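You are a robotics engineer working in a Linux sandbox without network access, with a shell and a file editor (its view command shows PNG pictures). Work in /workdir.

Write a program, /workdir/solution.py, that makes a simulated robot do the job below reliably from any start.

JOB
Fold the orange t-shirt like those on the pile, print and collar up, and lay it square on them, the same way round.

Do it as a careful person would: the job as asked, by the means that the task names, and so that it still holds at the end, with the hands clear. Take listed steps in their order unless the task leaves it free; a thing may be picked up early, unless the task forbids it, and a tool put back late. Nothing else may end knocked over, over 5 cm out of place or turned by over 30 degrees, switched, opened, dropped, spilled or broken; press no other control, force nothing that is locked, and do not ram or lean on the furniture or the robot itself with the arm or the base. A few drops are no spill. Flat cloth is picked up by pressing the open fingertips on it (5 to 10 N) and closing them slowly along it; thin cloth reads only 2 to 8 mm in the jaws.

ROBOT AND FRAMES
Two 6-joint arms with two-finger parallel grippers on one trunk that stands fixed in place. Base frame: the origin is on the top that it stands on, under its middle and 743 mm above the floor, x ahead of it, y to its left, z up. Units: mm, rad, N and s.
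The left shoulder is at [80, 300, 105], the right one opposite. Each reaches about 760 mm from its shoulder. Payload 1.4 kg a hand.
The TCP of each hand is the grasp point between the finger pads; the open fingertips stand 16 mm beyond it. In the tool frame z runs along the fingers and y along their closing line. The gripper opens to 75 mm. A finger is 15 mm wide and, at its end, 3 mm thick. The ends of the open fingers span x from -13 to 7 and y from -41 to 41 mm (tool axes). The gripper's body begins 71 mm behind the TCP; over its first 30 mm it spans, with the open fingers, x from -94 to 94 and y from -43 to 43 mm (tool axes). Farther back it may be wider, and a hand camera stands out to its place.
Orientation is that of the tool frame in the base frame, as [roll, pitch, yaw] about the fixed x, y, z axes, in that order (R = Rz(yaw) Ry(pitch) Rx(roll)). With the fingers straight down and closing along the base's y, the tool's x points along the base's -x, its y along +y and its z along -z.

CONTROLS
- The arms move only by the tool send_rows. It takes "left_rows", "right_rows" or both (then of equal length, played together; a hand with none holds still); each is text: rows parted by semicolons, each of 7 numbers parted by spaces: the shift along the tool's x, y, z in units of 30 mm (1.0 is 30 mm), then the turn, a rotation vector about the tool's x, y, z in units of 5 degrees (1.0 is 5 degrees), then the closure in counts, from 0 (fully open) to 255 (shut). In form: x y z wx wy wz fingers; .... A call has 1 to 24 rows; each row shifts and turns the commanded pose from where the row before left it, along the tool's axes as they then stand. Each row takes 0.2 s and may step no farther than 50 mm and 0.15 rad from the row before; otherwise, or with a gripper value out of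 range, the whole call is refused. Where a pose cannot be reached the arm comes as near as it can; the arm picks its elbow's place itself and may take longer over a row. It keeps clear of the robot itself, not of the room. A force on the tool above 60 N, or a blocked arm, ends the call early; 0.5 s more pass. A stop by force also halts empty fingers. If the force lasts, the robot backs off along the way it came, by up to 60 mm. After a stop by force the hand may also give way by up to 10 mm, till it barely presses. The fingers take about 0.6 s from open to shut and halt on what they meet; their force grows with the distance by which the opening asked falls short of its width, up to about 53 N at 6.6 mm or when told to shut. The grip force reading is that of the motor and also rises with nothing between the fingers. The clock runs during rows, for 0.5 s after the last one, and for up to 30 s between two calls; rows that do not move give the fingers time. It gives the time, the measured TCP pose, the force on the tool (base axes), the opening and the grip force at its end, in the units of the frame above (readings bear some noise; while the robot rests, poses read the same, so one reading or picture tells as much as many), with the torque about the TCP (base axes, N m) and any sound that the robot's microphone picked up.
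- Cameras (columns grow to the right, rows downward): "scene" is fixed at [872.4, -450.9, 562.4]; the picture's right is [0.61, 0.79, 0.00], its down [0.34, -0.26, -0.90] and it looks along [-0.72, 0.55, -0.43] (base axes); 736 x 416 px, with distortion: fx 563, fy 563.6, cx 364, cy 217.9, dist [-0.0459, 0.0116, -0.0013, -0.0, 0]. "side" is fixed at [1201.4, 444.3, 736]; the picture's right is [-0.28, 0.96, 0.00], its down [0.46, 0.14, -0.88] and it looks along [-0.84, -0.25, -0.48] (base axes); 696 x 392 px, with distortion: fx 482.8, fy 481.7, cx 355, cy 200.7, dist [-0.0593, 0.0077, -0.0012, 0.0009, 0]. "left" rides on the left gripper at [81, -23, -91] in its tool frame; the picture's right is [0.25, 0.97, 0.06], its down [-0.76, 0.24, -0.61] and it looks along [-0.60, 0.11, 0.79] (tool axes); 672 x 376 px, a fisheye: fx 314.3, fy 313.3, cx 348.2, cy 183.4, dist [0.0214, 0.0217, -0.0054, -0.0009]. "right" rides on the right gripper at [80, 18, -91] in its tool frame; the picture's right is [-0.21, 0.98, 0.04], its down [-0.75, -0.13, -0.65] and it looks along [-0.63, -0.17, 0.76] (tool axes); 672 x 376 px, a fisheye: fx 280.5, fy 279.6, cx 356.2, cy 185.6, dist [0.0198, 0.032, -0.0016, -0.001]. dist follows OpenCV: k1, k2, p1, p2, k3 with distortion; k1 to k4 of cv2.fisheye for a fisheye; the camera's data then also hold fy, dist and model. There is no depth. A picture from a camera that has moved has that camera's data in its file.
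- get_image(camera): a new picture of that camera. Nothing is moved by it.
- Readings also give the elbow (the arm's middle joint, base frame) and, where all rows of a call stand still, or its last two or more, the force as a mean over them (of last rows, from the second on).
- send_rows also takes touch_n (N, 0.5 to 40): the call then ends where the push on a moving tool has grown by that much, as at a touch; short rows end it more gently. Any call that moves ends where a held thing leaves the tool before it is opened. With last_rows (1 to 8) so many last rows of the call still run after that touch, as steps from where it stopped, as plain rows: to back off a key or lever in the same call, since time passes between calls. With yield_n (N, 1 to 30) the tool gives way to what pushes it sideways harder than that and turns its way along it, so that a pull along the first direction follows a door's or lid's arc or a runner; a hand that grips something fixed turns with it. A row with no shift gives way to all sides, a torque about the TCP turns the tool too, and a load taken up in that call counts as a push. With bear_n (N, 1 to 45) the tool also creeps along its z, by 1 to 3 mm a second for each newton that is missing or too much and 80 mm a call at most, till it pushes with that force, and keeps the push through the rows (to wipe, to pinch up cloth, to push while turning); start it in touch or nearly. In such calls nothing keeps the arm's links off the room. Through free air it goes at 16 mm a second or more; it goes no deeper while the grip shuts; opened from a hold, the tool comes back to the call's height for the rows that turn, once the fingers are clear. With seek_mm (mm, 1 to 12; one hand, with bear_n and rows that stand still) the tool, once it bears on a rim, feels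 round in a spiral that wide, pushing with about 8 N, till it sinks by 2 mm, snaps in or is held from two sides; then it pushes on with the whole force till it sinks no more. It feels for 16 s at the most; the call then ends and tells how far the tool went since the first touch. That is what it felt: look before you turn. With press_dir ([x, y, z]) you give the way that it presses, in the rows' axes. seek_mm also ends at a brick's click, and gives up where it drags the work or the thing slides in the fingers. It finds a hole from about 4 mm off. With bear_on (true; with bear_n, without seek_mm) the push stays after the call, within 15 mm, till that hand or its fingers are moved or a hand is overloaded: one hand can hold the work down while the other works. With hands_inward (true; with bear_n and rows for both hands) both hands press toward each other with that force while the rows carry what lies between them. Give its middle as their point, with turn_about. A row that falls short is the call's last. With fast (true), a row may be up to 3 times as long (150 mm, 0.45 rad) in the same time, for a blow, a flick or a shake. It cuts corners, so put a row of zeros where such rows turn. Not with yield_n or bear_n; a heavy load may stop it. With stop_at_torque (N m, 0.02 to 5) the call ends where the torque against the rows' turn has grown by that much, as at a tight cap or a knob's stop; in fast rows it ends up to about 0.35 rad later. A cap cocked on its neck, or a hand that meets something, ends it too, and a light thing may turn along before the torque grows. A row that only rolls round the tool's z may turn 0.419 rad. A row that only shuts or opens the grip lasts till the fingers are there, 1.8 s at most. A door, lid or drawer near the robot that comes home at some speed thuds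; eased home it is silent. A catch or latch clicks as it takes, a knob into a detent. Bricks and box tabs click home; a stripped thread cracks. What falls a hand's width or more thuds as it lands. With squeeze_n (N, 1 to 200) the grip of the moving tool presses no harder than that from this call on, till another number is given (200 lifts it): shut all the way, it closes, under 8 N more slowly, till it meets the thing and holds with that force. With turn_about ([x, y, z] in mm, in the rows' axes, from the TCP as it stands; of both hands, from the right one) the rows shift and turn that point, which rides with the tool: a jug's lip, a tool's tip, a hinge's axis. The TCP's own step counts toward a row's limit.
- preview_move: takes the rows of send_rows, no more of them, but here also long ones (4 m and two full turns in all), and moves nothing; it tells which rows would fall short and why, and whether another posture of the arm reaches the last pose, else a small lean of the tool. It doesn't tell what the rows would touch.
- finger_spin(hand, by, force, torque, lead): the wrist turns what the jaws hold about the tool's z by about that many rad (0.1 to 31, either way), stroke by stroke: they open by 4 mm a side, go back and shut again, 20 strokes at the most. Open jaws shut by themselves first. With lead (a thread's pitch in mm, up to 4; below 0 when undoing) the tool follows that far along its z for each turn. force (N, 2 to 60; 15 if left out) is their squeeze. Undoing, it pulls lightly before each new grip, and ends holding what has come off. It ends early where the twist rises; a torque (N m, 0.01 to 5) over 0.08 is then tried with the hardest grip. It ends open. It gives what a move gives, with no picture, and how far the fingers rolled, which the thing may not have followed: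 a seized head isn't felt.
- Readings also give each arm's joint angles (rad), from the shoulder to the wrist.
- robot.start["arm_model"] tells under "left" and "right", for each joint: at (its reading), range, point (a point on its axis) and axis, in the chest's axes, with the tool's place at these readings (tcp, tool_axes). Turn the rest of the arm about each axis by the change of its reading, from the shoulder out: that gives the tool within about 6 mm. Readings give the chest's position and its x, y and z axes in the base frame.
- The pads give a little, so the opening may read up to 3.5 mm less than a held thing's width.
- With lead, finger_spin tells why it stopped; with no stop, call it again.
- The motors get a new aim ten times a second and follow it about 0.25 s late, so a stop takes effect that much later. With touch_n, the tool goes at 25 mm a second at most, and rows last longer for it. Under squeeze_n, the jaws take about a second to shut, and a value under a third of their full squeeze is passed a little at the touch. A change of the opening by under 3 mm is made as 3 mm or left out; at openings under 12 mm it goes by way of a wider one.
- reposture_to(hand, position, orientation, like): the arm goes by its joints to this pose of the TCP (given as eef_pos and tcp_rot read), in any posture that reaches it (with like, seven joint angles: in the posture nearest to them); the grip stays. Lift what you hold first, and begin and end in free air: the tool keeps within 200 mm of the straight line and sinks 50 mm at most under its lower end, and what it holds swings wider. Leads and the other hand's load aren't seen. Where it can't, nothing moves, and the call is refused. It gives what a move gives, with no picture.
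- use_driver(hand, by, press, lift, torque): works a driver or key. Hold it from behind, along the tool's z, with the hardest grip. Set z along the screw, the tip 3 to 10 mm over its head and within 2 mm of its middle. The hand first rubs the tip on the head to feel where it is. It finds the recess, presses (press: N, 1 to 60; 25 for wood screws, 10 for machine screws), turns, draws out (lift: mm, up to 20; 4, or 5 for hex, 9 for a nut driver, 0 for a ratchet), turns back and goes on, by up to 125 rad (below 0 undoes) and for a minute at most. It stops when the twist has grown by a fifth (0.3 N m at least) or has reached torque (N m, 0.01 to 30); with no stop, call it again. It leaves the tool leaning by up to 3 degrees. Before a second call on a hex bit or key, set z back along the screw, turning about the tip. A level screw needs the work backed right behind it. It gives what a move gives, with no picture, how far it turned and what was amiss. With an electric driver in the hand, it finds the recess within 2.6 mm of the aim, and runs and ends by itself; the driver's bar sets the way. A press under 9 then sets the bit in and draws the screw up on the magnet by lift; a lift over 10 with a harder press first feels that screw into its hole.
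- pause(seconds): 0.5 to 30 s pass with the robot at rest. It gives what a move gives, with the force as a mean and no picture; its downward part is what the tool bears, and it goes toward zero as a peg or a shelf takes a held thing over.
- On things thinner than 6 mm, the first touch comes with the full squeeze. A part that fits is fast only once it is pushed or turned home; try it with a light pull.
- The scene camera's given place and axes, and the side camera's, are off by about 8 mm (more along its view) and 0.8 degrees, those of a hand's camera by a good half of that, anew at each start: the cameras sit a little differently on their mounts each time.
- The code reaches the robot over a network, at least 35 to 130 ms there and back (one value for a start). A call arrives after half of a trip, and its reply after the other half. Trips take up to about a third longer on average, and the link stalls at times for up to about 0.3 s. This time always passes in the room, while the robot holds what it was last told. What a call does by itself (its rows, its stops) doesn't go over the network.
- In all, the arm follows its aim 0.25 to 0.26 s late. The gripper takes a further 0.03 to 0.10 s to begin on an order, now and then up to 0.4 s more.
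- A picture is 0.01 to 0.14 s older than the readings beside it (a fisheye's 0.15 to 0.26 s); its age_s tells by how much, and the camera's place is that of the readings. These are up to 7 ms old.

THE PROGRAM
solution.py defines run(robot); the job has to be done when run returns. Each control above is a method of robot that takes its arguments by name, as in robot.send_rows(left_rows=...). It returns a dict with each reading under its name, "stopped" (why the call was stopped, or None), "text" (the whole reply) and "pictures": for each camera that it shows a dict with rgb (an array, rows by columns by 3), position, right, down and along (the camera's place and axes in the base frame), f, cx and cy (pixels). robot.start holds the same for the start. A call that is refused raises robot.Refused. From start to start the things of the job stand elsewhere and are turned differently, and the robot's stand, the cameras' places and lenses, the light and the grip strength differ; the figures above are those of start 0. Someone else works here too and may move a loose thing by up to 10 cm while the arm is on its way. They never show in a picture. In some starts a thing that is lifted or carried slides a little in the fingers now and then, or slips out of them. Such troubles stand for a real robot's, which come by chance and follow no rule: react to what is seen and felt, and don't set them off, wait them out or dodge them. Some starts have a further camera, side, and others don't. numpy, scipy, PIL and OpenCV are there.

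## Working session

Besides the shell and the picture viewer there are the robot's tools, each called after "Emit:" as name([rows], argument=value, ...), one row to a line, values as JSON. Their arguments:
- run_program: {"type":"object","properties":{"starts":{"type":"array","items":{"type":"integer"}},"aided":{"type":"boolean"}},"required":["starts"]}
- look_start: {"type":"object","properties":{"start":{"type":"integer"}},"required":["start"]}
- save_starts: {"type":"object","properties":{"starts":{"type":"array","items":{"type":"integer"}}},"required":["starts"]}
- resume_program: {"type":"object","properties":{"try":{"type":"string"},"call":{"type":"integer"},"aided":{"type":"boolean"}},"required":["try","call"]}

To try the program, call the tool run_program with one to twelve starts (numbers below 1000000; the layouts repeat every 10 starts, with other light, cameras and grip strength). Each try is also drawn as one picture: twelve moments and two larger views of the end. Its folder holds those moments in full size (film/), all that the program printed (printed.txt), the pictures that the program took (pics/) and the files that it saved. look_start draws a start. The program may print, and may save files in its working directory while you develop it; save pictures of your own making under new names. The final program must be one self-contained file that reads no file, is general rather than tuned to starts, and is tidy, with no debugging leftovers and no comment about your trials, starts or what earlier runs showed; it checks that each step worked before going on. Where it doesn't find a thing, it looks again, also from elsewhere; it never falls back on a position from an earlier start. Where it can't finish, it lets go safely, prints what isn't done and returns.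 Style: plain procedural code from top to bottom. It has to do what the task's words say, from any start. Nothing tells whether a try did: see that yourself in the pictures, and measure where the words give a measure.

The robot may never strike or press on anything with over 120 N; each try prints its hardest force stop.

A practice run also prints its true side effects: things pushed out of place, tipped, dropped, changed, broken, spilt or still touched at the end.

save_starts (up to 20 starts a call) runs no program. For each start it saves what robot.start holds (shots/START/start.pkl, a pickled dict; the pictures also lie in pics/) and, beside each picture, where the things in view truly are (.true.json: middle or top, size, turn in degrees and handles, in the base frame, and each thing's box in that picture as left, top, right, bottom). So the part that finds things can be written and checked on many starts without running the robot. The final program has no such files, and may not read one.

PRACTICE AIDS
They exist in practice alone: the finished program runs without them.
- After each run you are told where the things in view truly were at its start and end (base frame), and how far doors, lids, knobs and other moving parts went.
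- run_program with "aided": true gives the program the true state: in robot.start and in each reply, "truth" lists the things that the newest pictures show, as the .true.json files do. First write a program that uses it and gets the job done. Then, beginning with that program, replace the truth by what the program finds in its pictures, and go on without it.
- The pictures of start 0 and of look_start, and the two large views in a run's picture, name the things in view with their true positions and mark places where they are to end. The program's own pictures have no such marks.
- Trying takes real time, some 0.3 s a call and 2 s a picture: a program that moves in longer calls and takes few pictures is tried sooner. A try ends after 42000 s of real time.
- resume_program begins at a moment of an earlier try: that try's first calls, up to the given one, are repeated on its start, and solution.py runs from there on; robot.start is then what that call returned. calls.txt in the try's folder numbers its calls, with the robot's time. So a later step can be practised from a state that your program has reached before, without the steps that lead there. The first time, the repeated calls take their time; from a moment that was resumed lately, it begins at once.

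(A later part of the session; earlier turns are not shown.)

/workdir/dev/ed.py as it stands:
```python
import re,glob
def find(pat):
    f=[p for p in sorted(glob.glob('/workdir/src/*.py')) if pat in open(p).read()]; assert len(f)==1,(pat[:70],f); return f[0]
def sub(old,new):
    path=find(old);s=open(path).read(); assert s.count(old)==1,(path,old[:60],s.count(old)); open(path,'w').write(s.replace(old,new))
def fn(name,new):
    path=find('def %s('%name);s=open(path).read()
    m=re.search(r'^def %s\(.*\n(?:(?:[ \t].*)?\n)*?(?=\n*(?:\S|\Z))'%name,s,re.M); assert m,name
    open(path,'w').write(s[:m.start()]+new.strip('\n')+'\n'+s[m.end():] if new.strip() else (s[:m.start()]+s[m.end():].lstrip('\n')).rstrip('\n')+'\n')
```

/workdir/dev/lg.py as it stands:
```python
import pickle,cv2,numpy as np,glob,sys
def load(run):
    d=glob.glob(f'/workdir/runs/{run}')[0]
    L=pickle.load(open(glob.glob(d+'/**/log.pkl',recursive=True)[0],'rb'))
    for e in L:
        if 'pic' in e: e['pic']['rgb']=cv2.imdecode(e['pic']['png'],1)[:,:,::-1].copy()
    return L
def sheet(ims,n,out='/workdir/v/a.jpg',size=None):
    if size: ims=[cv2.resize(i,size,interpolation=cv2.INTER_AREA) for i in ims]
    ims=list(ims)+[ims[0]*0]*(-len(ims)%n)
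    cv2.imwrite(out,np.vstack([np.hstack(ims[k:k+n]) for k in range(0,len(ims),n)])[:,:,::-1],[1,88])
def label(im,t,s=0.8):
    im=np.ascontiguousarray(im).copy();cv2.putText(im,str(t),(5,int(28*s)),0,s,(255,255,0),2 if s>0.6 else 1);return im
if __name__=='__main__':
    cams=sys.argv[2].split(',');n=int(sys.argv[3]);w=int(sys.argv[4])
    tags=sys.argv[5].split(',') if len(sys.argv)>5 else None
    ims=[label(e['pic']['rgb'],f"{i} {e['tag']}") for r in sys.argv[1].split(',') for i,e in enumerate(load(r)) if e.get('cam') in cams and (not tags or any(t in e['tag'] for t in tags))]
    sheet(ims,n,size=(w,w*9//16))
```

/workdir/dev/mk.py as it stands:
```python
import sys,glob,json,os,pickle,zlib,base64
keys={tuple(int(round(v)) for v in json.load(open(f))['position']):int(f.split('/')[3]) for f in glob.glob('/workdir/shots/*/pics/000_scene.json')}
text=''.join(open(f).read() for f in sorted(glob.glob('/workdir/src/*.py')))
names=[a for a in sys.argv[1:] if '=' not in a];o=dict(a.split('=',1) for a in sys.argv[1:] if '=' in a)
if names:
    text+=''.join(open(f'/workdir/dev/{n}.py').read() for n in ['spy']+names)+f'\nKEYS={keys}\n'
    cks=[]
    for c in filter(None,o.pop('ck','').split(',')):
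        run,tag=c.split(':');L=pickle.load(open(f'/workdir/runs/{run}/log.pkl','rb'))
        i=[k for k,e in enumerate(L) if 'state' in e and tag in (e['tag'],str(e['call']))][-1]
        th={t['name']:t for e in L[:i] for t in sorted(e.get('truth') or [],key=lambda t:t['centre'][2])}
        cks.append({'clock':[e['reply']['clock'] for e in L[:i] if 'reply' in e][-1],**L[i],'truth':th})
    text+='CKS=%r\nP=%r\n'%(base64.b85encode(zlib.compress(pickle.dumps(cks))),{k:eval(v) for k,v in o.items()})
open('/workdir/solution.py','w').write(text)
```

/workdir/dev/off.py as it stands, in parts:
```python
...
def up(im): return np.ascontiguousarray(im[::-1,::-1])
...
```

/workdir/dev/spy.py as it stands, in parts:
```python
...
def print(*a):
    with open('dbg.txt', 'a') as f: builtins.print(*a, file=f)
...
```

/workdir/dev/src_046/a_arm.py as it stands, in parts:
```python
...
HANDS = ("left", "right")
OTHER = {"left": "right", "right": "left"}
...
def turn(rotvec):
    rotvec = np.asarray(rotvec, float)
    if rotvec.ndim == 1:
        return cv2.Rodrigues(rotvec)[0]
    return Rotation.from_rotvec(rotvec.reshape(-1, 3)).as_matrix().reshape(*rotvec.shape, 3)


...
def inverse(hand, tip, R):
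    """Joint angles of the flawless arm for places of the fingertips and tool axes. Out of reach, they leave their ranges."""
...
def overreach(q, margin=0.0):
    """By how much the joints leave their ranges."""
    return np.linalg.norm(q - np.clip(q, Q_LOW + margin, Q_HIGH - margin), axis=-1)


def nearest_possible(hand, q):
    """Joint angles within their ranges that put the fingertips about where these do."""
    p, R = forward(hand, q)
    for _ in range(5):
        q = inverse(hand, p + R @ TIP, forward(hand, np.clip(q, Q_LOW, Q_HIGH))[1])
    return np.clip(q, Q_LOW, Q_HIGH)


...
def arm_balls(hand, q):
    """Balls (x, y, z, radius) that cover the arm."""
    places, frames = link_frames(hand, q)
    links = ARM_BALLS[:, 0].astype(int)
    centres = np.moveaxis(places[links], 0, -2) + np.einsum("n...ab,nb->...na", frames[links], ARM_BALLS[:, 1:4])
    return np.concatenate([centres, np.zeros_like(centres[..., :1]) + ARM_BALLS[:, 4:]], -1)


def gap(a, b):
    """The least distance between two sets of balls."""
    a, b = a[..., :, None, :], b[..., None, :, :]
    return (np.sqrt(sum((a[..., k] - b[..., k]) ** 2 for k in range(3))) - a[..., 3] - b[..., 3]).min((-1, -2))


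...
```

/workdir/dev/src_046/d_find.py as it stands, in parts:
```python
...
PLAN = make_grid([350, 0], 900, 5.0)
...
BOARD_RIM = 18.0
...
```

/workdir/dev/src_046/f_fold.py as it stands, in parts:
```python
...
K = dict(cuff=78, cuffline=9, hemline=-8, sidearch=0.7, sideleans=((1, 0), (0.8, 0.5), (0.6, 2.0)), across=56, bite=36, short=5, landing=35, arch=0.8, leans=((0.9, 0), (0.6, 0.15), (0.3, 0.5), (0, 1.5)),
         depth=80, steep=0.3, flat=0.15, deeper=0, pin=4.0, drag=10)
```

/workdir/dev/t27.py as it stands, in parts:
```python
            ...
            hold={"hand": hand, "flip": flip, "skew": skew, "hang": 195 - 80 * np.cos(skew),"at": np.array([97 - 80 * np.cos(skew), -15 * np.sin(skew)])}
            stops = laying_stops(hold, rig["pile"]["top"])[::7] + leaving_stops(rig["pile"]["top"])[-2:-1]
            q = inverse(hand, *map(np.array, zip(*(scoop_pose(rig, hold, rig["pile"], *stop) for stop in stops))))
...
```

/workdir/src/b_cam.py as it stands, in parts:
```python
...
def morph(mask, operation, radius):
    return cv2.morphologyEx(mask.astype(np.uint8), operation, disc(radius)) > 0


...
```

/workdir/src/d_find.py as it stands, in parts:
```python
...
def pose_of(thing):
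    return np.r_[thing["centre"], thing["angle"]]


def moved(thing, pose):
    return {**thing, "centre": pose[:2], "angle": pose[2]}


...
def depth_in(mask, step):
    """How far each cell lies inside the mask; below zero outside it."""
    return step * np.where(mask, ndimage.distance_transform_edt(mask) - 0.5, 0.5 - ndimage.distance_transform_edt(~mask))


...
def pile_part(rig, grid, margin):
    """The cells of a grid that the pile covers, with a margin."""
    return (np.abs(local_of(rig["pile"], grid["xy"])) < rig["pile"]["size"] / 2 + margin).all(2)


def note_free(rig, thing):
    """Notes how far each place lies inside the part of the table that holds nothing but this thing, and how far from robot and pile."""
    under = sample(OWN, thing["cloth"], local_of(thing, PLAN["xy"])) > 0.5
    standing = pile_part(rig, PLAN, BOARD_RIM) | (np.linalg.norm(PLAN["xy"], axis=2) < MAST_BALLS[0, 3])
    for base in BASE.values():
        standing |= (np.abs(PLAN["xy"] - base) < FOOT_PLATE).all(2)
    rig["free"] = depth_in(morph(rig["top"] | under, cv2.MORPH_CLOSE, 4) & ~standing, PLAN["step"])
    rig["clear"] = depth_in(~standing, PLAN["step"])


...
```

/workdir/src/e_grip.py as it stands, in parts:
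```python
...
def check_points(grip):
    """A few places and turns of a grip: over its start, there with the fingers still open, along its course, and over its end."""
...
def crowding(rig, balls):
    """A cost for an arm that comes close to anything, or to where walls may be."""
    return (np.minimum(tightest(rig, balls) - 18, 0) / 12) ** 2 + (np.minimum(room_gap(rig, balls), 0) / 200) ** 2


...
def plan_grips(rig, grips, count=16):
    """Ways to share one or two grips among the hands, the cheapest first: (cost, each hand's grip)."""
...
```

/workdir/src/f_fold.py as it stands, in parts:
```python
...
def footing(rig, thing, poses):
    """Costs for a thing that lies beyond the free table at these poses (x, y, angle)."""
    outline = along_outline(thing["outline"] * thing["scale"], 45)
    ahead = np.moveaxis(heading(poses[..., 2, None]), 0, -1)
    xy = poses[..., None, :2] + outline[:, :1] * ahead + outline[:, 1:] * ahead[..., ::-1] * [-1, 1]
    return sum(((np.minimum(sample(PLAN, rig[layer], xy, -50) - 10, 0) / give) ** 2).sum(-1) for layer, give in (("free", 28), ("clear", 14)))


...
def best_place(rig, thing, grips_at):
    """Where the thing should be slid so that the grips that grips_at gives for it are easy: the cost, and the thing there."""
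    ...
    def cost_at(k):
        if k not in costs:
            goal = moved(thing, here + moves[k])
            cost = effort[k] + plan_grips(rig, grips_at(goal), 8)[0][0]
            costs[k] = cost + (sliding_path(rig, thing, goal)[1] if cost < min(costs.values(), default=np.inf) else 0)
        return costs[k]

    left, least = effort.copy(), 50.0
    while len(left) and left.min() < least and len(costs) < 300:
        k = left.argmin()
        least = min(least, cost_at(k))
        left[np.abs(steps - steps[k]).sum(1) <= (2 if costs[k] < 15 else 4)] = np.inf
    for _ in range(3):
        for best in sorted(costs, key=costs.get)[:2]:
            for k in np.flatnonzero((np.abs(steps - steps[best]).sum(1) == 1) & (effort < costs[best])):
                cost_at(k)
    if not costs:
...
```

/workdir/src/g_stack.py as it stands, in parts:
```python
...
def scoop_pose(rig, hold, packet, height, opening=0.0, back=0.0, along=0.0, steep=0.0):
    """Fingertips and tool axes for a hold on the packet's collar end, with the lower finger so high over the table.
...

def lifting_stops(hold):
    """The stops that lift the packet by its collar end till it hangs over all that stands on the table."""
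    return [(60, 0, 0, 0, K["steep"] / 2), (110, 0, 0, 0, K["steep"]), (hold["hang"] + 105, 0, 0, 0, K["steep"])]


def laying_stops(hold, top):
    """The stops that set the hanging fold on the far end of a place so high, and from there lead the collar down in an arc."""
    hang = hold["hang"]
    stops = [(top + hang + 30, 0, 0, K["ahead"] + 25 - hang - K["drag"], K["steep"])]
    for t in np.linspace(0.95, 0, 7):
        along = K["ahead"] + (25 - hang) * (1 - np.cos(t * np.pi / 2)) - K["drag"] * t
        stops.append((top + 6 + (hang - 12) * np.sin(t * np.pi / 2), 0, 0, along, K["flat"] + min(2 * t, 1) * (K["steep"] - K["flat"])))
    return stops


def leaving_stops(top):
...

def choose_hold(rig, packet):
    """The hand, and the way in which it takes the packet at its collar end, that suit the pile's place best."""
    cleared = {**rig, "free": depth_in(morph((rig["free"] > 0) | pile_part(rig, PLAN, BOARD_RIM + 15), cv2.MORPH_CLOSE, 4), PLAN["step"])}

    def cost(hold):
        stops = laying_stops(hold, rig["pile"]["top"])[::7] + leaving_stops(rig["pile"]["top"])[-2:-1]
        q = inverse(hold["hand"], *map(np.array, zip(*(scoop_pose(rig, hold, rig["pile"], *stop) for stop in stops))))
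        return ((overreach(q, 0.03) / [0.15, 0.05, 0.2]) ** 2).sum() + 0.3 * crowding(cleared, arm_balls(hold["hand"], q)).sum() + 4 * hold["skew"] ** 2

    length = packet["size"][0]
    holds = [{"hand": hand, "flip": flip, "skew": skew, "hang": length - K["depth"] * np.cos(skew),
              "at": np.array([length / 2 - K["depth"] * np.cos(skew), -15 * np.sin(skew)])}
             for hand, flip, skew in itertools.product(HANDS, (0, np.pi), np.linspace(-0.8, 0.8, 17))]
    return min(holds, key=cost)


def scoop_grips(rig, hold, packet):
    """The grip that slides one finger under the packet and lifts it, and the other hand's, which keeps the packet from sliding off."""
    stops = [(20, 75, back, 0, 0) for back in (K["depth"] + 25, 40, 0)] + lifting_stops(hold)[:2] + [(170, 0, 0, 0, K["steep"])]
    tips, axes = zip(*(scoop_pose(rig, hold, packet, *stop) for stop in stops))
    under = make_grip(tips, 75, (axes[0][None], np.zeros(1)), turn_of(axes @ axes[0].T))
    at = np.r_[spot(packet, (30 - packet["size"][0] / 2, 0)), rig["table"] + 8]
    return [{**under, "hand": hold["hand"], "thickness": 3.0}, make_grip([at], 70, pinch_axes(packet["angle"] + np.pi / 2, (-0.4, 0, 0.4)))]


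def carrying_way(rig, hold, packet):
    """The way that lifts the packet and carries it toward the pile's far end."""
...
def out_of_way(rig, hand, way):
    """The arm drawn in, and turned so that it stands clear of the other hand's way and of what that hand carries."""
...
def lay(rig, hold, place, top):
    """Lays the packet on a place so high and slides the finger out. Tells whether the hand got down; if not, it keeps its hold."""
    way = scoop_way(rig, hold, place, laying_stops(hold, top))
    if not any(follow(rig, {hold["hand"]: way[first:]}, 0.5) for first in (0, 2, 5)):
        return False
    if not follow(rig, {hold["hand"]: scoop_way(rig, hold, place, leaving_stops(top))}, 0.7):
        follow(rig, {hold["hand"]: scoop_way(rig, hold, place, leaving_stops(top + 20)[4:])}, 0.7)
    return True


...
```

```bash
cd /workdir/dev && cat > p3.py <<'E'
from ed import *
fn('lifting_stops','''
def lifting_stops(hold):
    """The stops that lift the packet by its collar end till it hangs over all that stands on the table."""
    return [(60, 0, 0, 0, hold["steep"] / 2), (110, 0, 0, 0, hold["steep"]), (hold["hang"] + 105, 0, 0, 0, hold["steep"])]
''')
fn('laying_stops','''
def laying_stops(hold, top):
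    """The stops that set the hanging fold on the far end of a place so high, and from there lead the collar down in an arc."""
    hang, steep, flat = hold["hang"], hold["steep"], hold["flat"]
    stops = [(top + hang + 30, 0, 0, K["ahead"] + 25 - hang - K["drag"], steep)]
    for t in np.linspace(0.95, 0, 7):
        along = K["ahead"] + (25 - hang) * (1 - np.cos(t * np.pi / 2)) - K["drag"] * t
        stops.append((top + 6 + (hang - 12) * np.sin(t * np.pi / 2), 0, 0, along, flat + min(2 * t, 1) * (steep - flat)))
    return stops
''')
fn('leaving_stops','''
def leaving_stops(hold, top):
    """The stops that open the fingers over a place so high and draw them out."""
    return [(top + height, opening, back, K["ahead"], hold["flat"])
            for height, opening, back in ((4, 25, 0), (1, 50, 0), (0, 60, 10), (0, 60, 35), (2, 60, 60), (8, 60, 80), (16, 60, 95), (80, 60, 95))]
''')
sub('leaving_stops(top))','leaving_stops(hold, top))');sub('leaving_stops(top + 20)','leaving_stops(hold, top + 20)')
fn('choose_hold','''
def choose_hold(rig, packet):
    """The hand, and the way in which it takes the packet at its collar end, that suit the pile's place and the table best."""
    cleared = {**rig, "free": depth_in(morph((rig["free"] > 0) | pile_part(rig, PLAN, BOARD_RIM + 15), cv2.MORPH_CLOSE, 4), PLAN["step"])}
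    pile, length = rig["pile"], packet["size"][0]

    def cost(hold):
        stops = laying_stops(hold, pile["top"])[::7] + leaving_stops(hold, pile["top"])[-2:-1]
        q = inverse(hold["hand"], *map(np.array, zip(*(scoop_pose(rig, hold, pile, *stop) for stop in stops))))
        strain = ((overreach(q, 0.03) / [0.15, 0.05, 0.2]) ** 2).sum() + crowding(cleared, arm_balls(hold["hand"], q)).sum()
        return strain + 5 * hold["skew"] ** 2 - 1.5 * hold["steep"] - 4 * hold["flat"]

    holds = [min(({"hand": hand, "flip": flip, "skew": skew, "steep": steep, "flat": flat, "hang": length - K["depth"] * np.cos(skew),
                   "at": np.array([length / 2 - K["depth"] * np.cos(skew), -15 * np.sin(skew)])}
                  for skew, steep, flat in itertools.product(np.linspace(-0.9, 0.9, 19), (0.8, 0.55, 0.3), (0.3, 0.15))), key=cost)
             for hand, flip in itertools.product(HANDS, (0, np.pi))]
    holds = [hold for hold in holds if cost(hold) < min(map(cost, holds)) + 4]
    return min(holds, key=lambda hold: cost(hold) + 0.5 * best_place(rig, packet, lambda placed: scoop_grips(rig, hold, placed))[0])
''')
sub('''[(170, 0, 0, 0, K["steep"])]''','''[(170, 0, 0, 0, hold["steep"])]''')
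sub('len(costs) < 300','len(costs) < 700')
E
python p3.py; cat > t26.py <<'E'
from off import *
for s in (4,14,7,8,1,12):
    L=load(f'046_start{s}');e=[e for e in L if e['tag']=='packet' and 'state' in e][0]
    rig=e['state'];rig['failed']=[];th=e['more']['packet'];note_free(rig,th);t=time.time();h=choose_hold(rig,th)
    c0,g=best_place(rig,th,lambda p:scoop_grips(rig,h,p));c,plan=plan_grips(rig,scoop_grips(rig,h,g))[0]
    w=carrying_way(rig,h,g);o=OTHER[h['hand']];q=out_of_way(rig,o,w)
    print(s,h['hand'],[round(float(h[k]),2) for k in ('flip','skew','steep','flat')],pose_of(th),pose_of(g),round(c0,1),round(c,1),'aside',q[:2],'gap',gap(arm_balls(o,q),arm_balls(h['hand'],np.array([a for a,_ in w]))).min().round(),'%.0fs'%(time.time()-t));B=[]
    for hand,grip in plan.items():
        tips,turns=check_points(grip);q=inverse(hand,tips,turn(turns)@grip['R']);b=arm_balls(hand,nearest_possible(hand,q));B.append(b)
        print('  ',hand,'over',overreach(q).max().round(2),'crowd',crowding(rig,b).sum().round(1),end='')
    print('   gap',gap(*B).round())
E
OMP_NUM_THREADS=1 python t26.py
```

```text
4 right [3.14, 0.8, 0.3, 0.15] [418.82 -54.55  -0.66] [378.82  85.45  -2.23] 4.5 0.3 aside [0. 0.] gap 80.0 11s
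   right over 0.0 crowd 0.2   left over 0.0 crowd 0.0   gap [137. 137. 137.  91.  58.  58.  59.  42.  55.  55.]
14 right [3.14, 0.8, 0.3, 0.15] [413.13 106.16   0.44] [453.13 226.16  -2.18] 5.6 3.4 aside [-1.3  0. ] gap 37.0 11s
   right over 0.53 crowd 0.8   left over 0.0 crowd 0.0   gap [81. 81. 81. 36. 30. 30. 27. 24. 39. 86.]
7 right [0.0, 0.7, 0.8, 0.3] [446.21  29.82   0.38] [566.21 129.82  -2.59] 8.0 6.2 aside [-0.2  0. ] gap 100.0 7s
   right over 0.8 crowd 0.5   left over 0.0 crowd 0.0   gap [ 77.  77.  77.  38.  20.  20.  24.  36.  67. 123.]
8 left [0.0, 0.2, 0.55, 0.3] [442.23  90.72   6.05] [362.23 -29.28   7.62] 2.1 0.5 aside [0. 0.] gap 187.0 14s
   left over 0.0 crowd 0.0   right over 0.0 crowd 0.0   gap [126. 126. 126.  70.  39.  39.  42.  34.  58.  58.]
1 left [0.0, 0.3, 0.8, 0.3] [425.5  -67.96   0.35] [445.5   92.04   1.75] 1.6 0.5 aside [0. 0.] gap 251.0 20s
   left over 0.0 crowd 0.0   right over 0.0 crowd 0.0   gap [160. 160. 160. 107.  78.  78.  77.  44.  43.  43.]
12 left [0.0, 0.1, 0.3, 0.3] [203.98 104.92   0.61] [223.98   4.92   1.31] 0.9 0.1 aside [0. 0.] gap 178.0 6s
   left over 0.0 crowd 0.0   right over 0.0 crowd 0.0   gap [141. 141. 141.  82.  48.  48.  53.  54.  38.  38.]
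```

```bash
cd /workdir/dev && cat > t28.py <<'E'
from off import *
ims=[]
for s in (4,14,7):
    L=load(f'046_start{s}');e=[e for e in L if e['tag']=='packet' and 'state' in e][0]
    rig=e['state'];rig['failed']=[];th=e['more']['packet'];note_free(rig,th);h=choose_hold(rig,th)
    im=np.dstack([np.clip(128+rig['free'],0,255)*(rig['free']>0)]*3).astype('u1');im[rig['clear']<0]=(200,0,0)
    ims.append(cv2.resize(up(im[100:270,70:290]),None,fx=2,fy=2))
    R=[]
    for x in range(250,600,40):
        for y in range(-100,300,40):
            for a in np.radians(np.arange(150,271,15)):
                g=moved(th,np.r_[x,y,a]);R.append((round(plan_grips(rig,scoop_grips(rig,h,g),8)[0][0],1),round(float(footing(rig,th,pose_of(g))),1),x,y,round(np.degrees(a))))
    print(s,[tuple(map(float,r)) for r in sorted(R)[:7]])
sheet(ims,3)
E
OMP_NUM_THREADS=1 python t28.py
```

```text
4 [(0.1, 0.4, 370.0, 20.0, 240.0), (0.1, 0.7, 370.0, 20.0, 225.0), (0.1, 2.0, 330.0, 20.0, 225.0), (0.1, 2.0, 330.0, 20.0, 240.0), (0.1, 4.2, 370.0, 140.0, 240.0), (0.2, 1.7, 370.0, 60.0, 240.0), (0.8, 3.2, 370.0, 100.0, 240.0)]
14 [(1.9, 3.2, 410.0, 20.0, 240.0), (3.4, 0.0, 250.0, 180.0, 180.0), (3.9, 0.5, 450.0, -20.0, 210.0), (4.0, 0.5, 450.0, 20.0, 210.0), (4.1, 0.2, 450.0, 60.0, 225.0), (4.6, 13.0, 330.0, -60.0, 210.0), (4.8, 4.4, 370.0, -60.0, 210.0)]
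7 [(6.1, 0.1, 570.0, 140.0, 210.0), (11.7, 0.1, 530.0, 140.0, 180.0), (12.8, 0.6, 490.0, 180.0, 195.0), (12.8, 1.9, 570.0, 180.0, 195.0), (13.1, 0.0, 290.0, 180.0, 195.0), (14.0, 0.0, 250.0, 180.0, 210.0), (14.1, 0.6, 570.0, 180.0, 180.0)]
```

View /workdir/v/a.jpg

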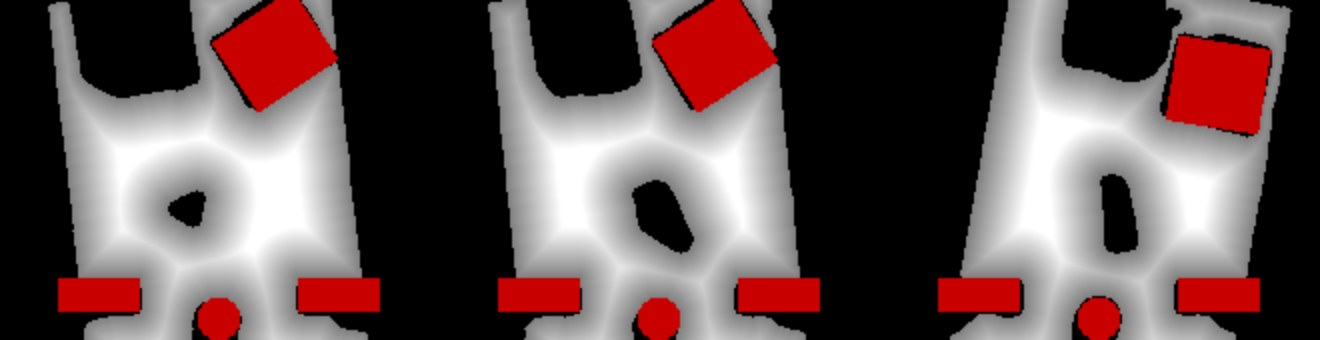

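```bash
cd /workdir/dev && cat > p4.py <<'E'
from ed import *
sub('''    standing = pile_part(rig, PLAN, BOARD_RIM) |''','''    rig["top"] = rig["top"] | morph(under, cv2.MORPH_ERODE, 4)
    standing = pile_part(rig, PLAN, BOARD_RIM) |''')
E
python p4.py; sed -i "s/th=e\['more'\]\['packet'\];note_free/th=e['more']['packet'];rig['top']|=np.linalg.norm(PLAN['xy']-[300,0],axis=2)<170;note_free/" t26.py; OMP_NUM_THREADS=1 python t26.py; printf '\n%.0s' {1..20} > queue.txt; python mk.py w e9; python -c "import ast;ast.parse(open('/workdir/solution.py').read())"; python -m pyflakes ../solution.py 2>&1 | head
```

```text
4 right [0.0, 0.8, 0.3, 0.3] [418.82 -54.55  -0.66] [358.82 145.45  -2.4 ] 1.4 0.1 aside [ 0.1 -0.2] gap 57.0 8s
   right over 0.0 crowd 0.0   left over 0.06 crowd 0.0   gap [132. 136. 136.  94.  73.  73.  73.  44.  54.  51.]
14 right [0.0, 0.8, 0.3, 0.3] [413.13 106.16   0.44] [333.13 166.16  -2.35] 1.8 0.1 aside [-0.1 -0.2] gap 50.0 11s
   right over 0.0 crowd 0.0   left over 0.0 crowd 0.0   gap [136. 136. 136.  94.  73.  73.  73.  44.  54.  54.]
7 right [0.0, 0.7, 0.8, 0.3] [446.21  29.82   0.38] [286.21 149.82   3.52] 2.4 0.6 aside [-0.2 -0.2] gap 47.0 10s
   right over 0.0 crowd 0.0   left over 0.01 crowd 0.0   gap [133. 134. 134.  90.  68.  68.  56.  30.  34.  27.]
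8 left [0.0, 0.2, 0.55, 0.3] [442.23  90.72   6.05] [362.23 -29.28   7.62] 2.1 0.5 aside [0. 0.] gap 187.0 15s
   left over 0.0 crowd 0.0   right over 0.0 crowd 0.0   gap [126. 126. 126.  70.  39.  39.  42.  34.  58.  58.]
1 left [0.0, 0.3, 0.8, 0.3] [425.5  -67.96   0.35] [445.5   92.04   1.75] 1.6 0.5 aside [0. 0.] gap 251.0 21s
   left over 0.0 crowd 0.0   right over 0.0 crowd 0.0   gap [160. 160. 160. 107.  78.  78.  77.  44.  43.  43.]
12 left [0.0, 0.1, 0.3, 0.3] [203.98 104.92   0.61] [223.98   4.92   1.31] 0.9 0.1 aside [0. 0.] gap 178.0 6s
   left over 0.0 crowd 0.0   right over 0.0 crowd 0.0   gap [141. 141. 141.  82.  48.  48.  53.  54.  38.  38.]
python3.13: No module named pyflakes
```

Emit:
run_program(starts=[0,10,2,12,3,13,5,15,6,16,9,19], aided=true)

```text
start 0: the program ran to its end; ended at 471 s after 363 calls; force stops 0; side effects: none; picture: runs/047_start0/film.png
truly, at the start (base frame, mm): orange club t-shirt middle [310.0, 100.0, 0.0], its own corners (two of the hem, then the upper outer ends) [[530.0, -12.0, -1.0], [263.0, -149.0, -1.0], [224.0, 72.0, 16.0], [459.0, 297.0, -1.0]], the middle of its top edge [219.0, 258.0, -1.0], 96% lying open; shirt basket middle [515.0, 448.0, 29.0], turned 28.0 degrees; folded club t-shirt middle [667.0, 202.0, 38.0]; folded club t-shirt middle [663.0, 204.0, 18.0]; shirt board middle [664.0, 204.0, 3.0], turned 13.0 degrees
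truly, at the end (base frame, mm): orange club t-shirt middle [646.0, 130.0, 45.0], its own corners (two of the hem, then the upper outer ends) [[629.0, 275.0, 60.0], [681.0, 293.0, 79.0], [676.0, 93.0, 46.0], [633.0, 45.0, 3.0]], the middle of its top edge [573.0, 8.0, 1.0], 35% lying open; shirt basket middle [515.0, 448.0, 29.0], turned 28.0 degrees; folded club t-shirt middle [666.0, 202.0, 37.0]; folded club t-shirt middle [663.0, 204.0, 18.0]; shirt board middle [664.0, 204.0, 3.0], turned 13.0 degrees

start 10: the program ran to its end; ended at 401 s after 299 calls; force stops 0; side effects: none; picture: runs/047_start10/film.png
truly, at the start (base frame, mm): orange club t-shirt middle [310.0, 100.0, 0.0], its own corners (two of the hem, then the upper outer ends) [[530.0, -12.0, -1.0], [263.0, -149.0, -1.0], [224.0, 72.0, 16.0], [459.0, 297.0, -1.0]], the middle of its top edge [219.0, 258.0, -1.0], 96% lying open; shirt basket middle [515.0, 448.0, 29.0], turned 28.0 degrees; folded club t-shirt middle [667.0, 202.0, 38.0]; folded club t-shirt middle [663.0, 204.0, 18.0]; shirt board middle [664.0, 204.0, 3.0], turned 13.0 degrees
truly, at the end (base frame, mm): orange club t-shirt middle [679.0, 188.0, 65.0], its own corners (two of the hem, then the upper outer ends) [[630.0, 272.0, 78.0], [675.0, 275.0, 79.0], [729.0, 139.0, 72.0], [714.0, 225.0, 72.0]], the middle of its top edge [651.0, 274.0, 81.0], 25% lying open; shirt basket middle [515.0, 448.0, 29.0], turned 28.0 degrees; folded club t-shirt middle [667.0, 202.0, 37.0]; folded club t-shirt middle [663.0, 204.0, 18.0]; shirt board middle [664.0, 204.0, 3.0], turned 13.0 degrees

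start 2: the program ran to its end; ended at 516 s after 396 calls; force stops 0; side effects: none; picture: runs/047_start2/film.png
truly, at the start (base frame, mm): orange club t-shirt middle [296.0, 81.0, -7.0], its own corners (two of the hem, then the upper outer ends) [[44.0, 112.0, -8.0], [250.0, 331.0, -8.0], [525.0, 177.0, 5.0], [211.0, -155.0, -6.0]], the middle of its top edge [427.0, -42.0, -8.0], 100% lying open; shirt basket middle [399.0, 475.0, 23.0], turned 19.0 degrees; folded club t-shirt middle [609.0, 242.0, 32.0]; folded club t-shirt middle [605.0, 241.0, 12.0]; shirt board middle [605.0, 242.0, -3.0], turned 58.0 degrees
truly, at the end (base frame, mm): orange club t-shirt middle [620.0, 236.0, 55.0], its own corners (two of the hem, then the upper outer ends) [[549.0, 272.0, 56.0], [573.0, 290.0, 53.0], [584.0, 204.0, 56.0], [578.0, 233.0, 52.0]], the middle of its top edge [558.0, 280.0, 54.0], 24% lying open; folded club t-shirt middle [609.0, 242.0, 31.0]; shirt basket middle [399.0, 475.0, 23.0], turned 19.0 degrees; folded club t-shirt middle [605.0, 241.0, 12.0]; shirt board middle [605.0, 242.0, -3.0], turned 58.0 degrees

start 12: the program ran to its end; ended at 519 s after 375 calls; force stops 0; side effects: none; picture: runs/047_start12/film.png
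truly, at the start (base frame, mm): orange club t-shirt middle [296.0, 81.0, -7.0], its own corners (two of the hem, then the upper outer ends) [[44.0, 112.0, -8.0], [250.0, 331.0, -8.0], [525.0, 177.0, 5.0], [211.0, -155.0, -6.0]], the middle of its top edge [427.0, -42.0, -8.0], 100% lying open; shirt basket middle [399.0, 475.0, 23.0], turned 19.0 degrees; folded club t-shirt middle [609.0, 242.0, 32.0]; folded club t-shirt middle [605.0, 241.0, 12.0]; shirt board middle [605.0, 242.0, -3.0], turned 58.0 degrees
truly, at the end (base frame, mm): orange club t-shirt middle [625.0, 232.0, 55.0], its own corners (two of the hem, then the upper outer ends) [[569.0, 300.0, 62.0], [558.0, 281.0, 51.0], [595.0, 201.0, 62.0], [603.0, 244.0, 51.0]], the middle of its top edge [551.0, 284.0, 63.0], 24% lying open; folded club t-shirt middle [609.0, 242.0, 31.0]; shirt basket middle [399.0, 475.0, 23.0], turned 19.0 degrees; folded club t-shirt middle [605.0, 241.0, 12.0]; shirt board middle [605.0, 242.0, -3.0], turned 58.0 degrees

start 3: the program ran to its end; ended at 437 s after 332 calls; force stops 0; side effects: none; picture: runs/047_start3/film.png
truly, at the start (base frame, mm): orange club t-shirt middle [316.0, 165.0, -7.0], its own corners (two of the hem, then the upper outer ends) [[563.0, 224.0, -8.0], [426.0, 4.0, -8.0], [135.0, -10.0, -8.0], [311.0, 415.0, -7.0]], the middle of its top edge [149.0, 233.0, -8.0], 100% lying open; folded club t-shirt middle [602.0, 398.0, 31.0]; folded club t-shirt middle [598.0, 396.0, 12.0]; shirt board middle [598.0, 397.0, -4.0], turned 75.0 degrees; shirt basket middle [360.0, 562.0, 23.0], turned 59.0 degrees
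truly, at the end (base frame, mm): orange club t-shirt middle [617.0, 387.0, 56.0], its own corners (two of the hem, then the upper outer ends) [[513.0, 375.0, 56.0], [579.0, 477.0, 63.0], [572.0, 355.0, 67.0], [595.0, 425.0, 59.0]], the middle of its top edge [531.0, 408.0, 54.0], 27% lying open; folded club t-shirt middle [602.0, 398.0, 31.0]; folded club t-shirt middle [598.0, 396.0, 12.0]; shirt board middle [598.0, 397.0, -4.0], turned 75.0 degrees; shirt basket middle [360.0, 562.0, 23.0], turned 59.0 degrees

start 13: the program ran to its end; ended at 572 s after 420 calls; force stops 0; side effects: none; picture: runs/047_start13/film.png
truly, at the start (base frame, mm): orange club t-shirt middle [316.0, 165.0, -7.0], its own corners (two of the hem, then the upper outer ends) [[563.0, 224.0, -8.0], [426.0, 4.0, -8.0], [135.0, -10.0, -8.0], [311.0, 415.0, -7.0]], the middle of its top edge [149.0, 233.0, -8.0], 100% lying open; folded club t-shirt middle [602.0, 398.0, 31.0]; folded club t-shirt middle [598.0, 396.0, 12.0]; shirt board middle [598.0, 397.0, -4.0], turned 75.0 degrees; shirt basket middle [360.0, 562.0, 23.0], turned 59.0 degrees
truly, at the end (base frame, mm): orange club t-shirt middle [621.0, 390.0, 56.0], its own corners (two of the hem, then the upper outer ends) [[524.0, 399.0, 63.0], [563.0, 458.0, 60.0], [589.0, 395.0, 49.0], [617.0, 437.0, 57.0]], the middle of its top edge [538.0, 411.0, 63.0], 25% lying open; folded club t-shirt middle [602.0, 398.0, 31.0]; folded club t-shirt middle [598.0, 396.0, 12.0]; shirt board middle [598.0, 397.0, -4.0], turned 75.0 degrees; shirt basket middle [360.0, 562.0, 23.0], turned 59.0 degrees

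start 5: the program ran to its end; ended at 570 s after 378 calls; force stops 0; side effects: none; picture: runs/047_start5/film.png
truly, at the start (base frame, mm): orange club t-shirt middle [316.0, 153.0, -3.0], its own corners (two of the hem, then the upper outer ends) [[72.0, 101.0, -4.0], [193.0, 377.0, -4.0], [429.0, 189.0, 15.0], [323.0, -92.0, -4.0]], the middle of its top edge [484.0, 89.0, -4.0], 99% lying open; folded club t-shirt middle [502.0, 456.0, 35.0]; folded club t-shirt middle [499.0, 453.0, 15.0]; shirt board middle [499.0, 454.0, 0.0], turned 83.0 degrees; shirt basket middle [249.0, 554.0, 26.0], turned 78.0 degrees
truly, at the end (base frame, mm): orange club t-shirt middle [511.0, 453.0, 60.0], its own corners (two of the hem, then the upper outer ends) [[435.0, 452.0, 64.0], [441.0, 487.0, 67.0], [503.0, 505.0, 67.0], [472.0, 434.0, 64.0]], the middle of its top edge [429.0, 455.0, 53.0], 23% lying open; folded club t-shirt middle [502.0, 456.0, 34.0]; folded club t-shirt middle [499.0, 453.0, 15.0]; shirt board middle [499.0, 454.0, 0.0], turned 83.0 degrees; shirt basket middle [249.0, 554.0, 26.0], turned 78.0 degrees

start 15: the program ran to its end; ended at 446 s after 307 calls; force stops 0; side effects: none; picture: runs/047_start15/film.png
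truly, at the start (base frame, mm): orange club t-shirt middle [316.0, 153.0, -3.0], its own corners (two of the hem, then the upper outer ends) [[72.0, 101.0, -4.0], [193.0, 377.0, -4.0], [429.0, 189.0, 15.0], [323.0, -92.0, -4.0]], the middle of its top edge [484.0, 89.0, -4.0], 99% lying open; folded club t-shirt middle [502.0, 456.0, 35.0]; folded club t-shirt middle [499.0, 453.0, 15.0]; shirt board middle [499.0, 454.0, 0.0], turned 83.0 degrees; shirt basket middle [249.0, 554.0, 26.0], turned 78.0 degrees
truly, at the end (base frame, mm): orange club t-shirt middle [515.0, 456.0, 60.0], its own corners (two of the hem, then the upper outer ends) [[435.0, 444.0, 65.0], [438.0, 476.0, 70.0], [494.0, 505.0, 73.0], [492.0, 494.0, 57.0]], the middle of its top edge [419.0, 452.0, 62.0], 27% lying open; folded club t-shirt middle [502.0, 456.0, 34.0]; folded club t-shirt middle [499.0, 453.0, 15.0]; shirt board middle [499.0, 454.0, 0.0], turned 83.0 degrees; shirt basket middle [249.0, 554.0, 26.0], turned 78.0 degrees

start 6: the program ran to its end; ended at 688 s after 547 calls; force stops 0; side effects: none; picture: runs/047_start6/film.png
truly, at the start (base frame, mm): orange club t-shirt middle [317.0, -236.0, -3.0], its own corners (two of the hem, then the upper outer ends) [[321.0, -490.0, -4.0], [207.0, -314.0, 22.0], [181.0, -23.0, -3.0], [561.0, -283.0, -3.0]], the middle of its top edge [416.0, -88.0, -4.0], 100% lying open; folded club t-shirt middle [565.0, -538.0, 35.0]; folded club t-shirt middle [564.0, -534.0, 16.0]; shirt board middle [565.0, -534.0, 0.0], turned -32.0 degrees; shirt basket middle [741.0, -307.0, 27.0], turned -36.0 degrees
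truly, at the end (base frame, mm): orange club t-shirt middle [574.0, -546.0, 64.0], its own corners (two of the hem, then the upper outer ends) [[593.0, -450.0, 70.0], [624.0, -563.0, 64.0], [545.0, -522.0, 60.0], [594.0, -514.0, 57.0]], the middle of its top edge [621.0, -467.0, 68.0], 25% lying open; folded club t-shirt middle [565.0, -535.0, 34.0]; folded club t-shirt middle [563.0, -531.0, 15.0]; shirt board middle [565.0, -534.0, 0.0], turned -32.0 degrees; shirt basket middle [741.0, -307.0, 27.0], turned -36.0 degrees

start 16: the program ran to its end; ended at 670 s after 533 calls; force stops 0; side effects: none; picture: runs/047_start16/film.png
truly, at the start (base frame, mm): orange club t-shirt middle [317.0, -236.0, -3.0], its own corners (two of the hem, then the upper outer ends) [[321.0, -490.0, -4.0], [207.0, -314.0, 22.0], [181.0, -23.0, -3.0], [561.0, -283.0, -3.0]], the middle of its top edge [416.0, -88.0, -4.0], 100% lying open; folded club t-shirt middle [565.0, -538.0, 35.0]; folded club t-shirt middle [564.0, -534.0, 16.0]; shirt board middle [565.0, -534.0, 0.0], turned -32.0 degrees; shirt basket middle [741.0, -307.0, 27.0], turned -36.0 degrees
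truly, at the end (base frame, mm): orange club t-shirt middle [561.0, -534.0, 60.0], its own corners (two of the hem, then the upper outer ends) [[582.0, -437.0, 65.0], [588.0, -550.0, 68.0], [550.0, -525.0, 61.0], [594.0, -540.0, 74.0]], the middle of its top edge [605.0, -444.0, 46.0], 28% lying open; folded club t-shirt middle [565.0, -535.0, 34.0]; folded club t-shirt middle [564.0, -531.0, 15.0]; shirt board middle [565.0, -534.0, 0.0], turned -32.0 degrees; shirt basket middle [741.0, -307.0, 27.0], turned -36.0 degrees

start 9: the program ran to its end; ended at 532 s after 352 calls; force stops 0; side effects: none; picture: runs/047_start9/film.png
truly, at the start (base frame, mm): orange club t-shirt middle [322.0, 261.0, -6.0], its own corners (two of the hem, then the upper outer ends) [[565.0, 330.0, -7.0], [459.0, 48.0, -7.0], [166.0, 125.0, -8.0], [304.0, 510.0, -7.0]], the middle of its top edge [153.0, 321.0, -7.0], 100% lying open; folded club t-shirt middle [519.0, 613.0, 32.0]; folded club t-shirt middle [516.0, 610.0, 12.0]; shirt board middle [516.0, 611.0, -3.0], turned 85.0 degrees; shirt basket middle [219.0, 672.0, 23.0], turned 81.0 degrees
truly, at the end (base frame, mm): orange club t-shirt middle [539.0, 616.0, 56.0], its own corners (two of the hem, then the upper outer ends) [[455.0, 610.0, 66.0], [462.0, 647.0, 55.0], [511.0, 606.0, 51.0], [525.0, 649.0, 54.0]], the middle of its top edge [454.0, 613.0, 68.0], 25% lying open; folded club t-shirt middle [516.0, 612.0, 31.0]; folded club t-shirt middle [514.0, 609.0, 12.0]; shirt board middle [516.0, 611.0, -3.0], turned 85.0 degrees

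start 19: the program ran to its end; ended at 471 s after 326 calls; force stops 0; side effects: none; picture: runs/047_start19/film.png
truly, at the start (base frame, mm): orange club t-shirt middle [322.0, 261.0, -6.0], its own corners (two of the hem, then the upper outer ends) [[565.0, 330.0, -7.0], [459.0, 48.0, -7.0], [166.0, 125.0, -8.0], [304.0, 510.0, -7.0]], the middle of its top edge [153.0, 321.0, -7.0], 100% lying open; folded club t-shirt middle [519.0, 613.0, 32.0]; folded club t-shirt middle [516.0, 610.0, 12.0]; shirt board middle [516.0, 611.0, -3.0], turned 85.0 degrees; shirt basket middle [219.0, 672.0, 23.0], turned 81.0 degrees
truly, at the end (base frame, mm): orange club t-shirt middle [541.0, 615.0, 58.0], its own corners (two of the hem, then the upper outer ends) [[435.0, 634.0, 42.0], [465.0, 675.0, 58.0], [510.0, 595.0, 56.0], [550.0, 640.0, 58.0]], the middle of its top edge [452.0, 642.0, 60.0], 26% lying open; folded club t-shirt middle [518.0, 613.0, 31.0]; folded club t-shirt middle [516.0, 610.0, 12.0]; shirt board middle [516.0, 611.0, -3.0], turned 85.0 degrees
```

```bash
cd /workdir/dev && OMP_NUM_THREADS=1 python res.py 047: 6 260 pl; grep -h changes ../runs/047_*/dbg.txt | sort | uniq -c | sort -rn | head -20
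```

```text
0  skew 0.6 0.6 off [-66  36] top 50 w 74.5 5.7 fails 0 2 notes 0 the shirt does not lie on the pile with its print up.
10  skew 0.6 off [-16  -9] top 46 w 5.8 fails 0 0 notes 0
2  skew 0.0 off [-13  -1] top 36 w 8.0 fails 1 0 notes 1 the shirt does not lie square on the pile.
12  skew 0.1 off [-19   0] top 35 w 8.4 fails 1 0 notes 0
3  skew 0.0 off [-17   7] top 38 w 6.4 fails 0 0 notes 0
13  skew 0.0 off [-20   3] top 35 w 6.8 fails 1 0 notes 0 the shirt does not lie square on the pile.
5  skew 0.1 off [-9  2] top 36 w 7.7 fails 1 0 notes 0
15  skew 0.2 off [-13  -2] top 43 w 6.8 fails 0 0 notes 0 the shirt does not lie square on the pile.
6  skew 0.7 off [ -5 -13] top 49 w 6.1 fails 1 0 notes 0
16  skew 0.7 0.8 off [-1  4] top 44 w 3.1 6.5 fails 0 0 notes 0
9  skew 0.1 off [-23  -6] top 40 w 6.7 fails 0 0 notes 0 the shirt does not lie on the pile with its print up.
19  skew 0.1 off [-23  -4] top 40 w 6.7 fails 0 0 notes 0 the shirt does not lie on the pile with its print up.
    131 changes [np.float64(0.0), np.float64(0.0)]
      3 changes [np.float64(125.0), np.float64(0.0)]
      2 changes [np.float64(200.0), np.float64(0.0)]
      2 changes [np.float64(0.0), np.float64(125.0)]
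      1 changes [np.float64(675.0), np.float64(0.0)]
      1 changes [np.float64(600.0), np.float64(0.0)]
      1 changes [np.float64(425.0), np.float64(0.0)]
      1 changes [np.float64(325.0), np.float64(0.0)]
      1 changes [np.float64(300.0), np.float64(0.0)]
      1 changes [np.float64(2025.0), np.float64(2075.0)]
      1 changes [np.float64(1150.0), np.float64(0.0)]
      1 changes [np.float64(0.0), np.float64(1975.0)]
```

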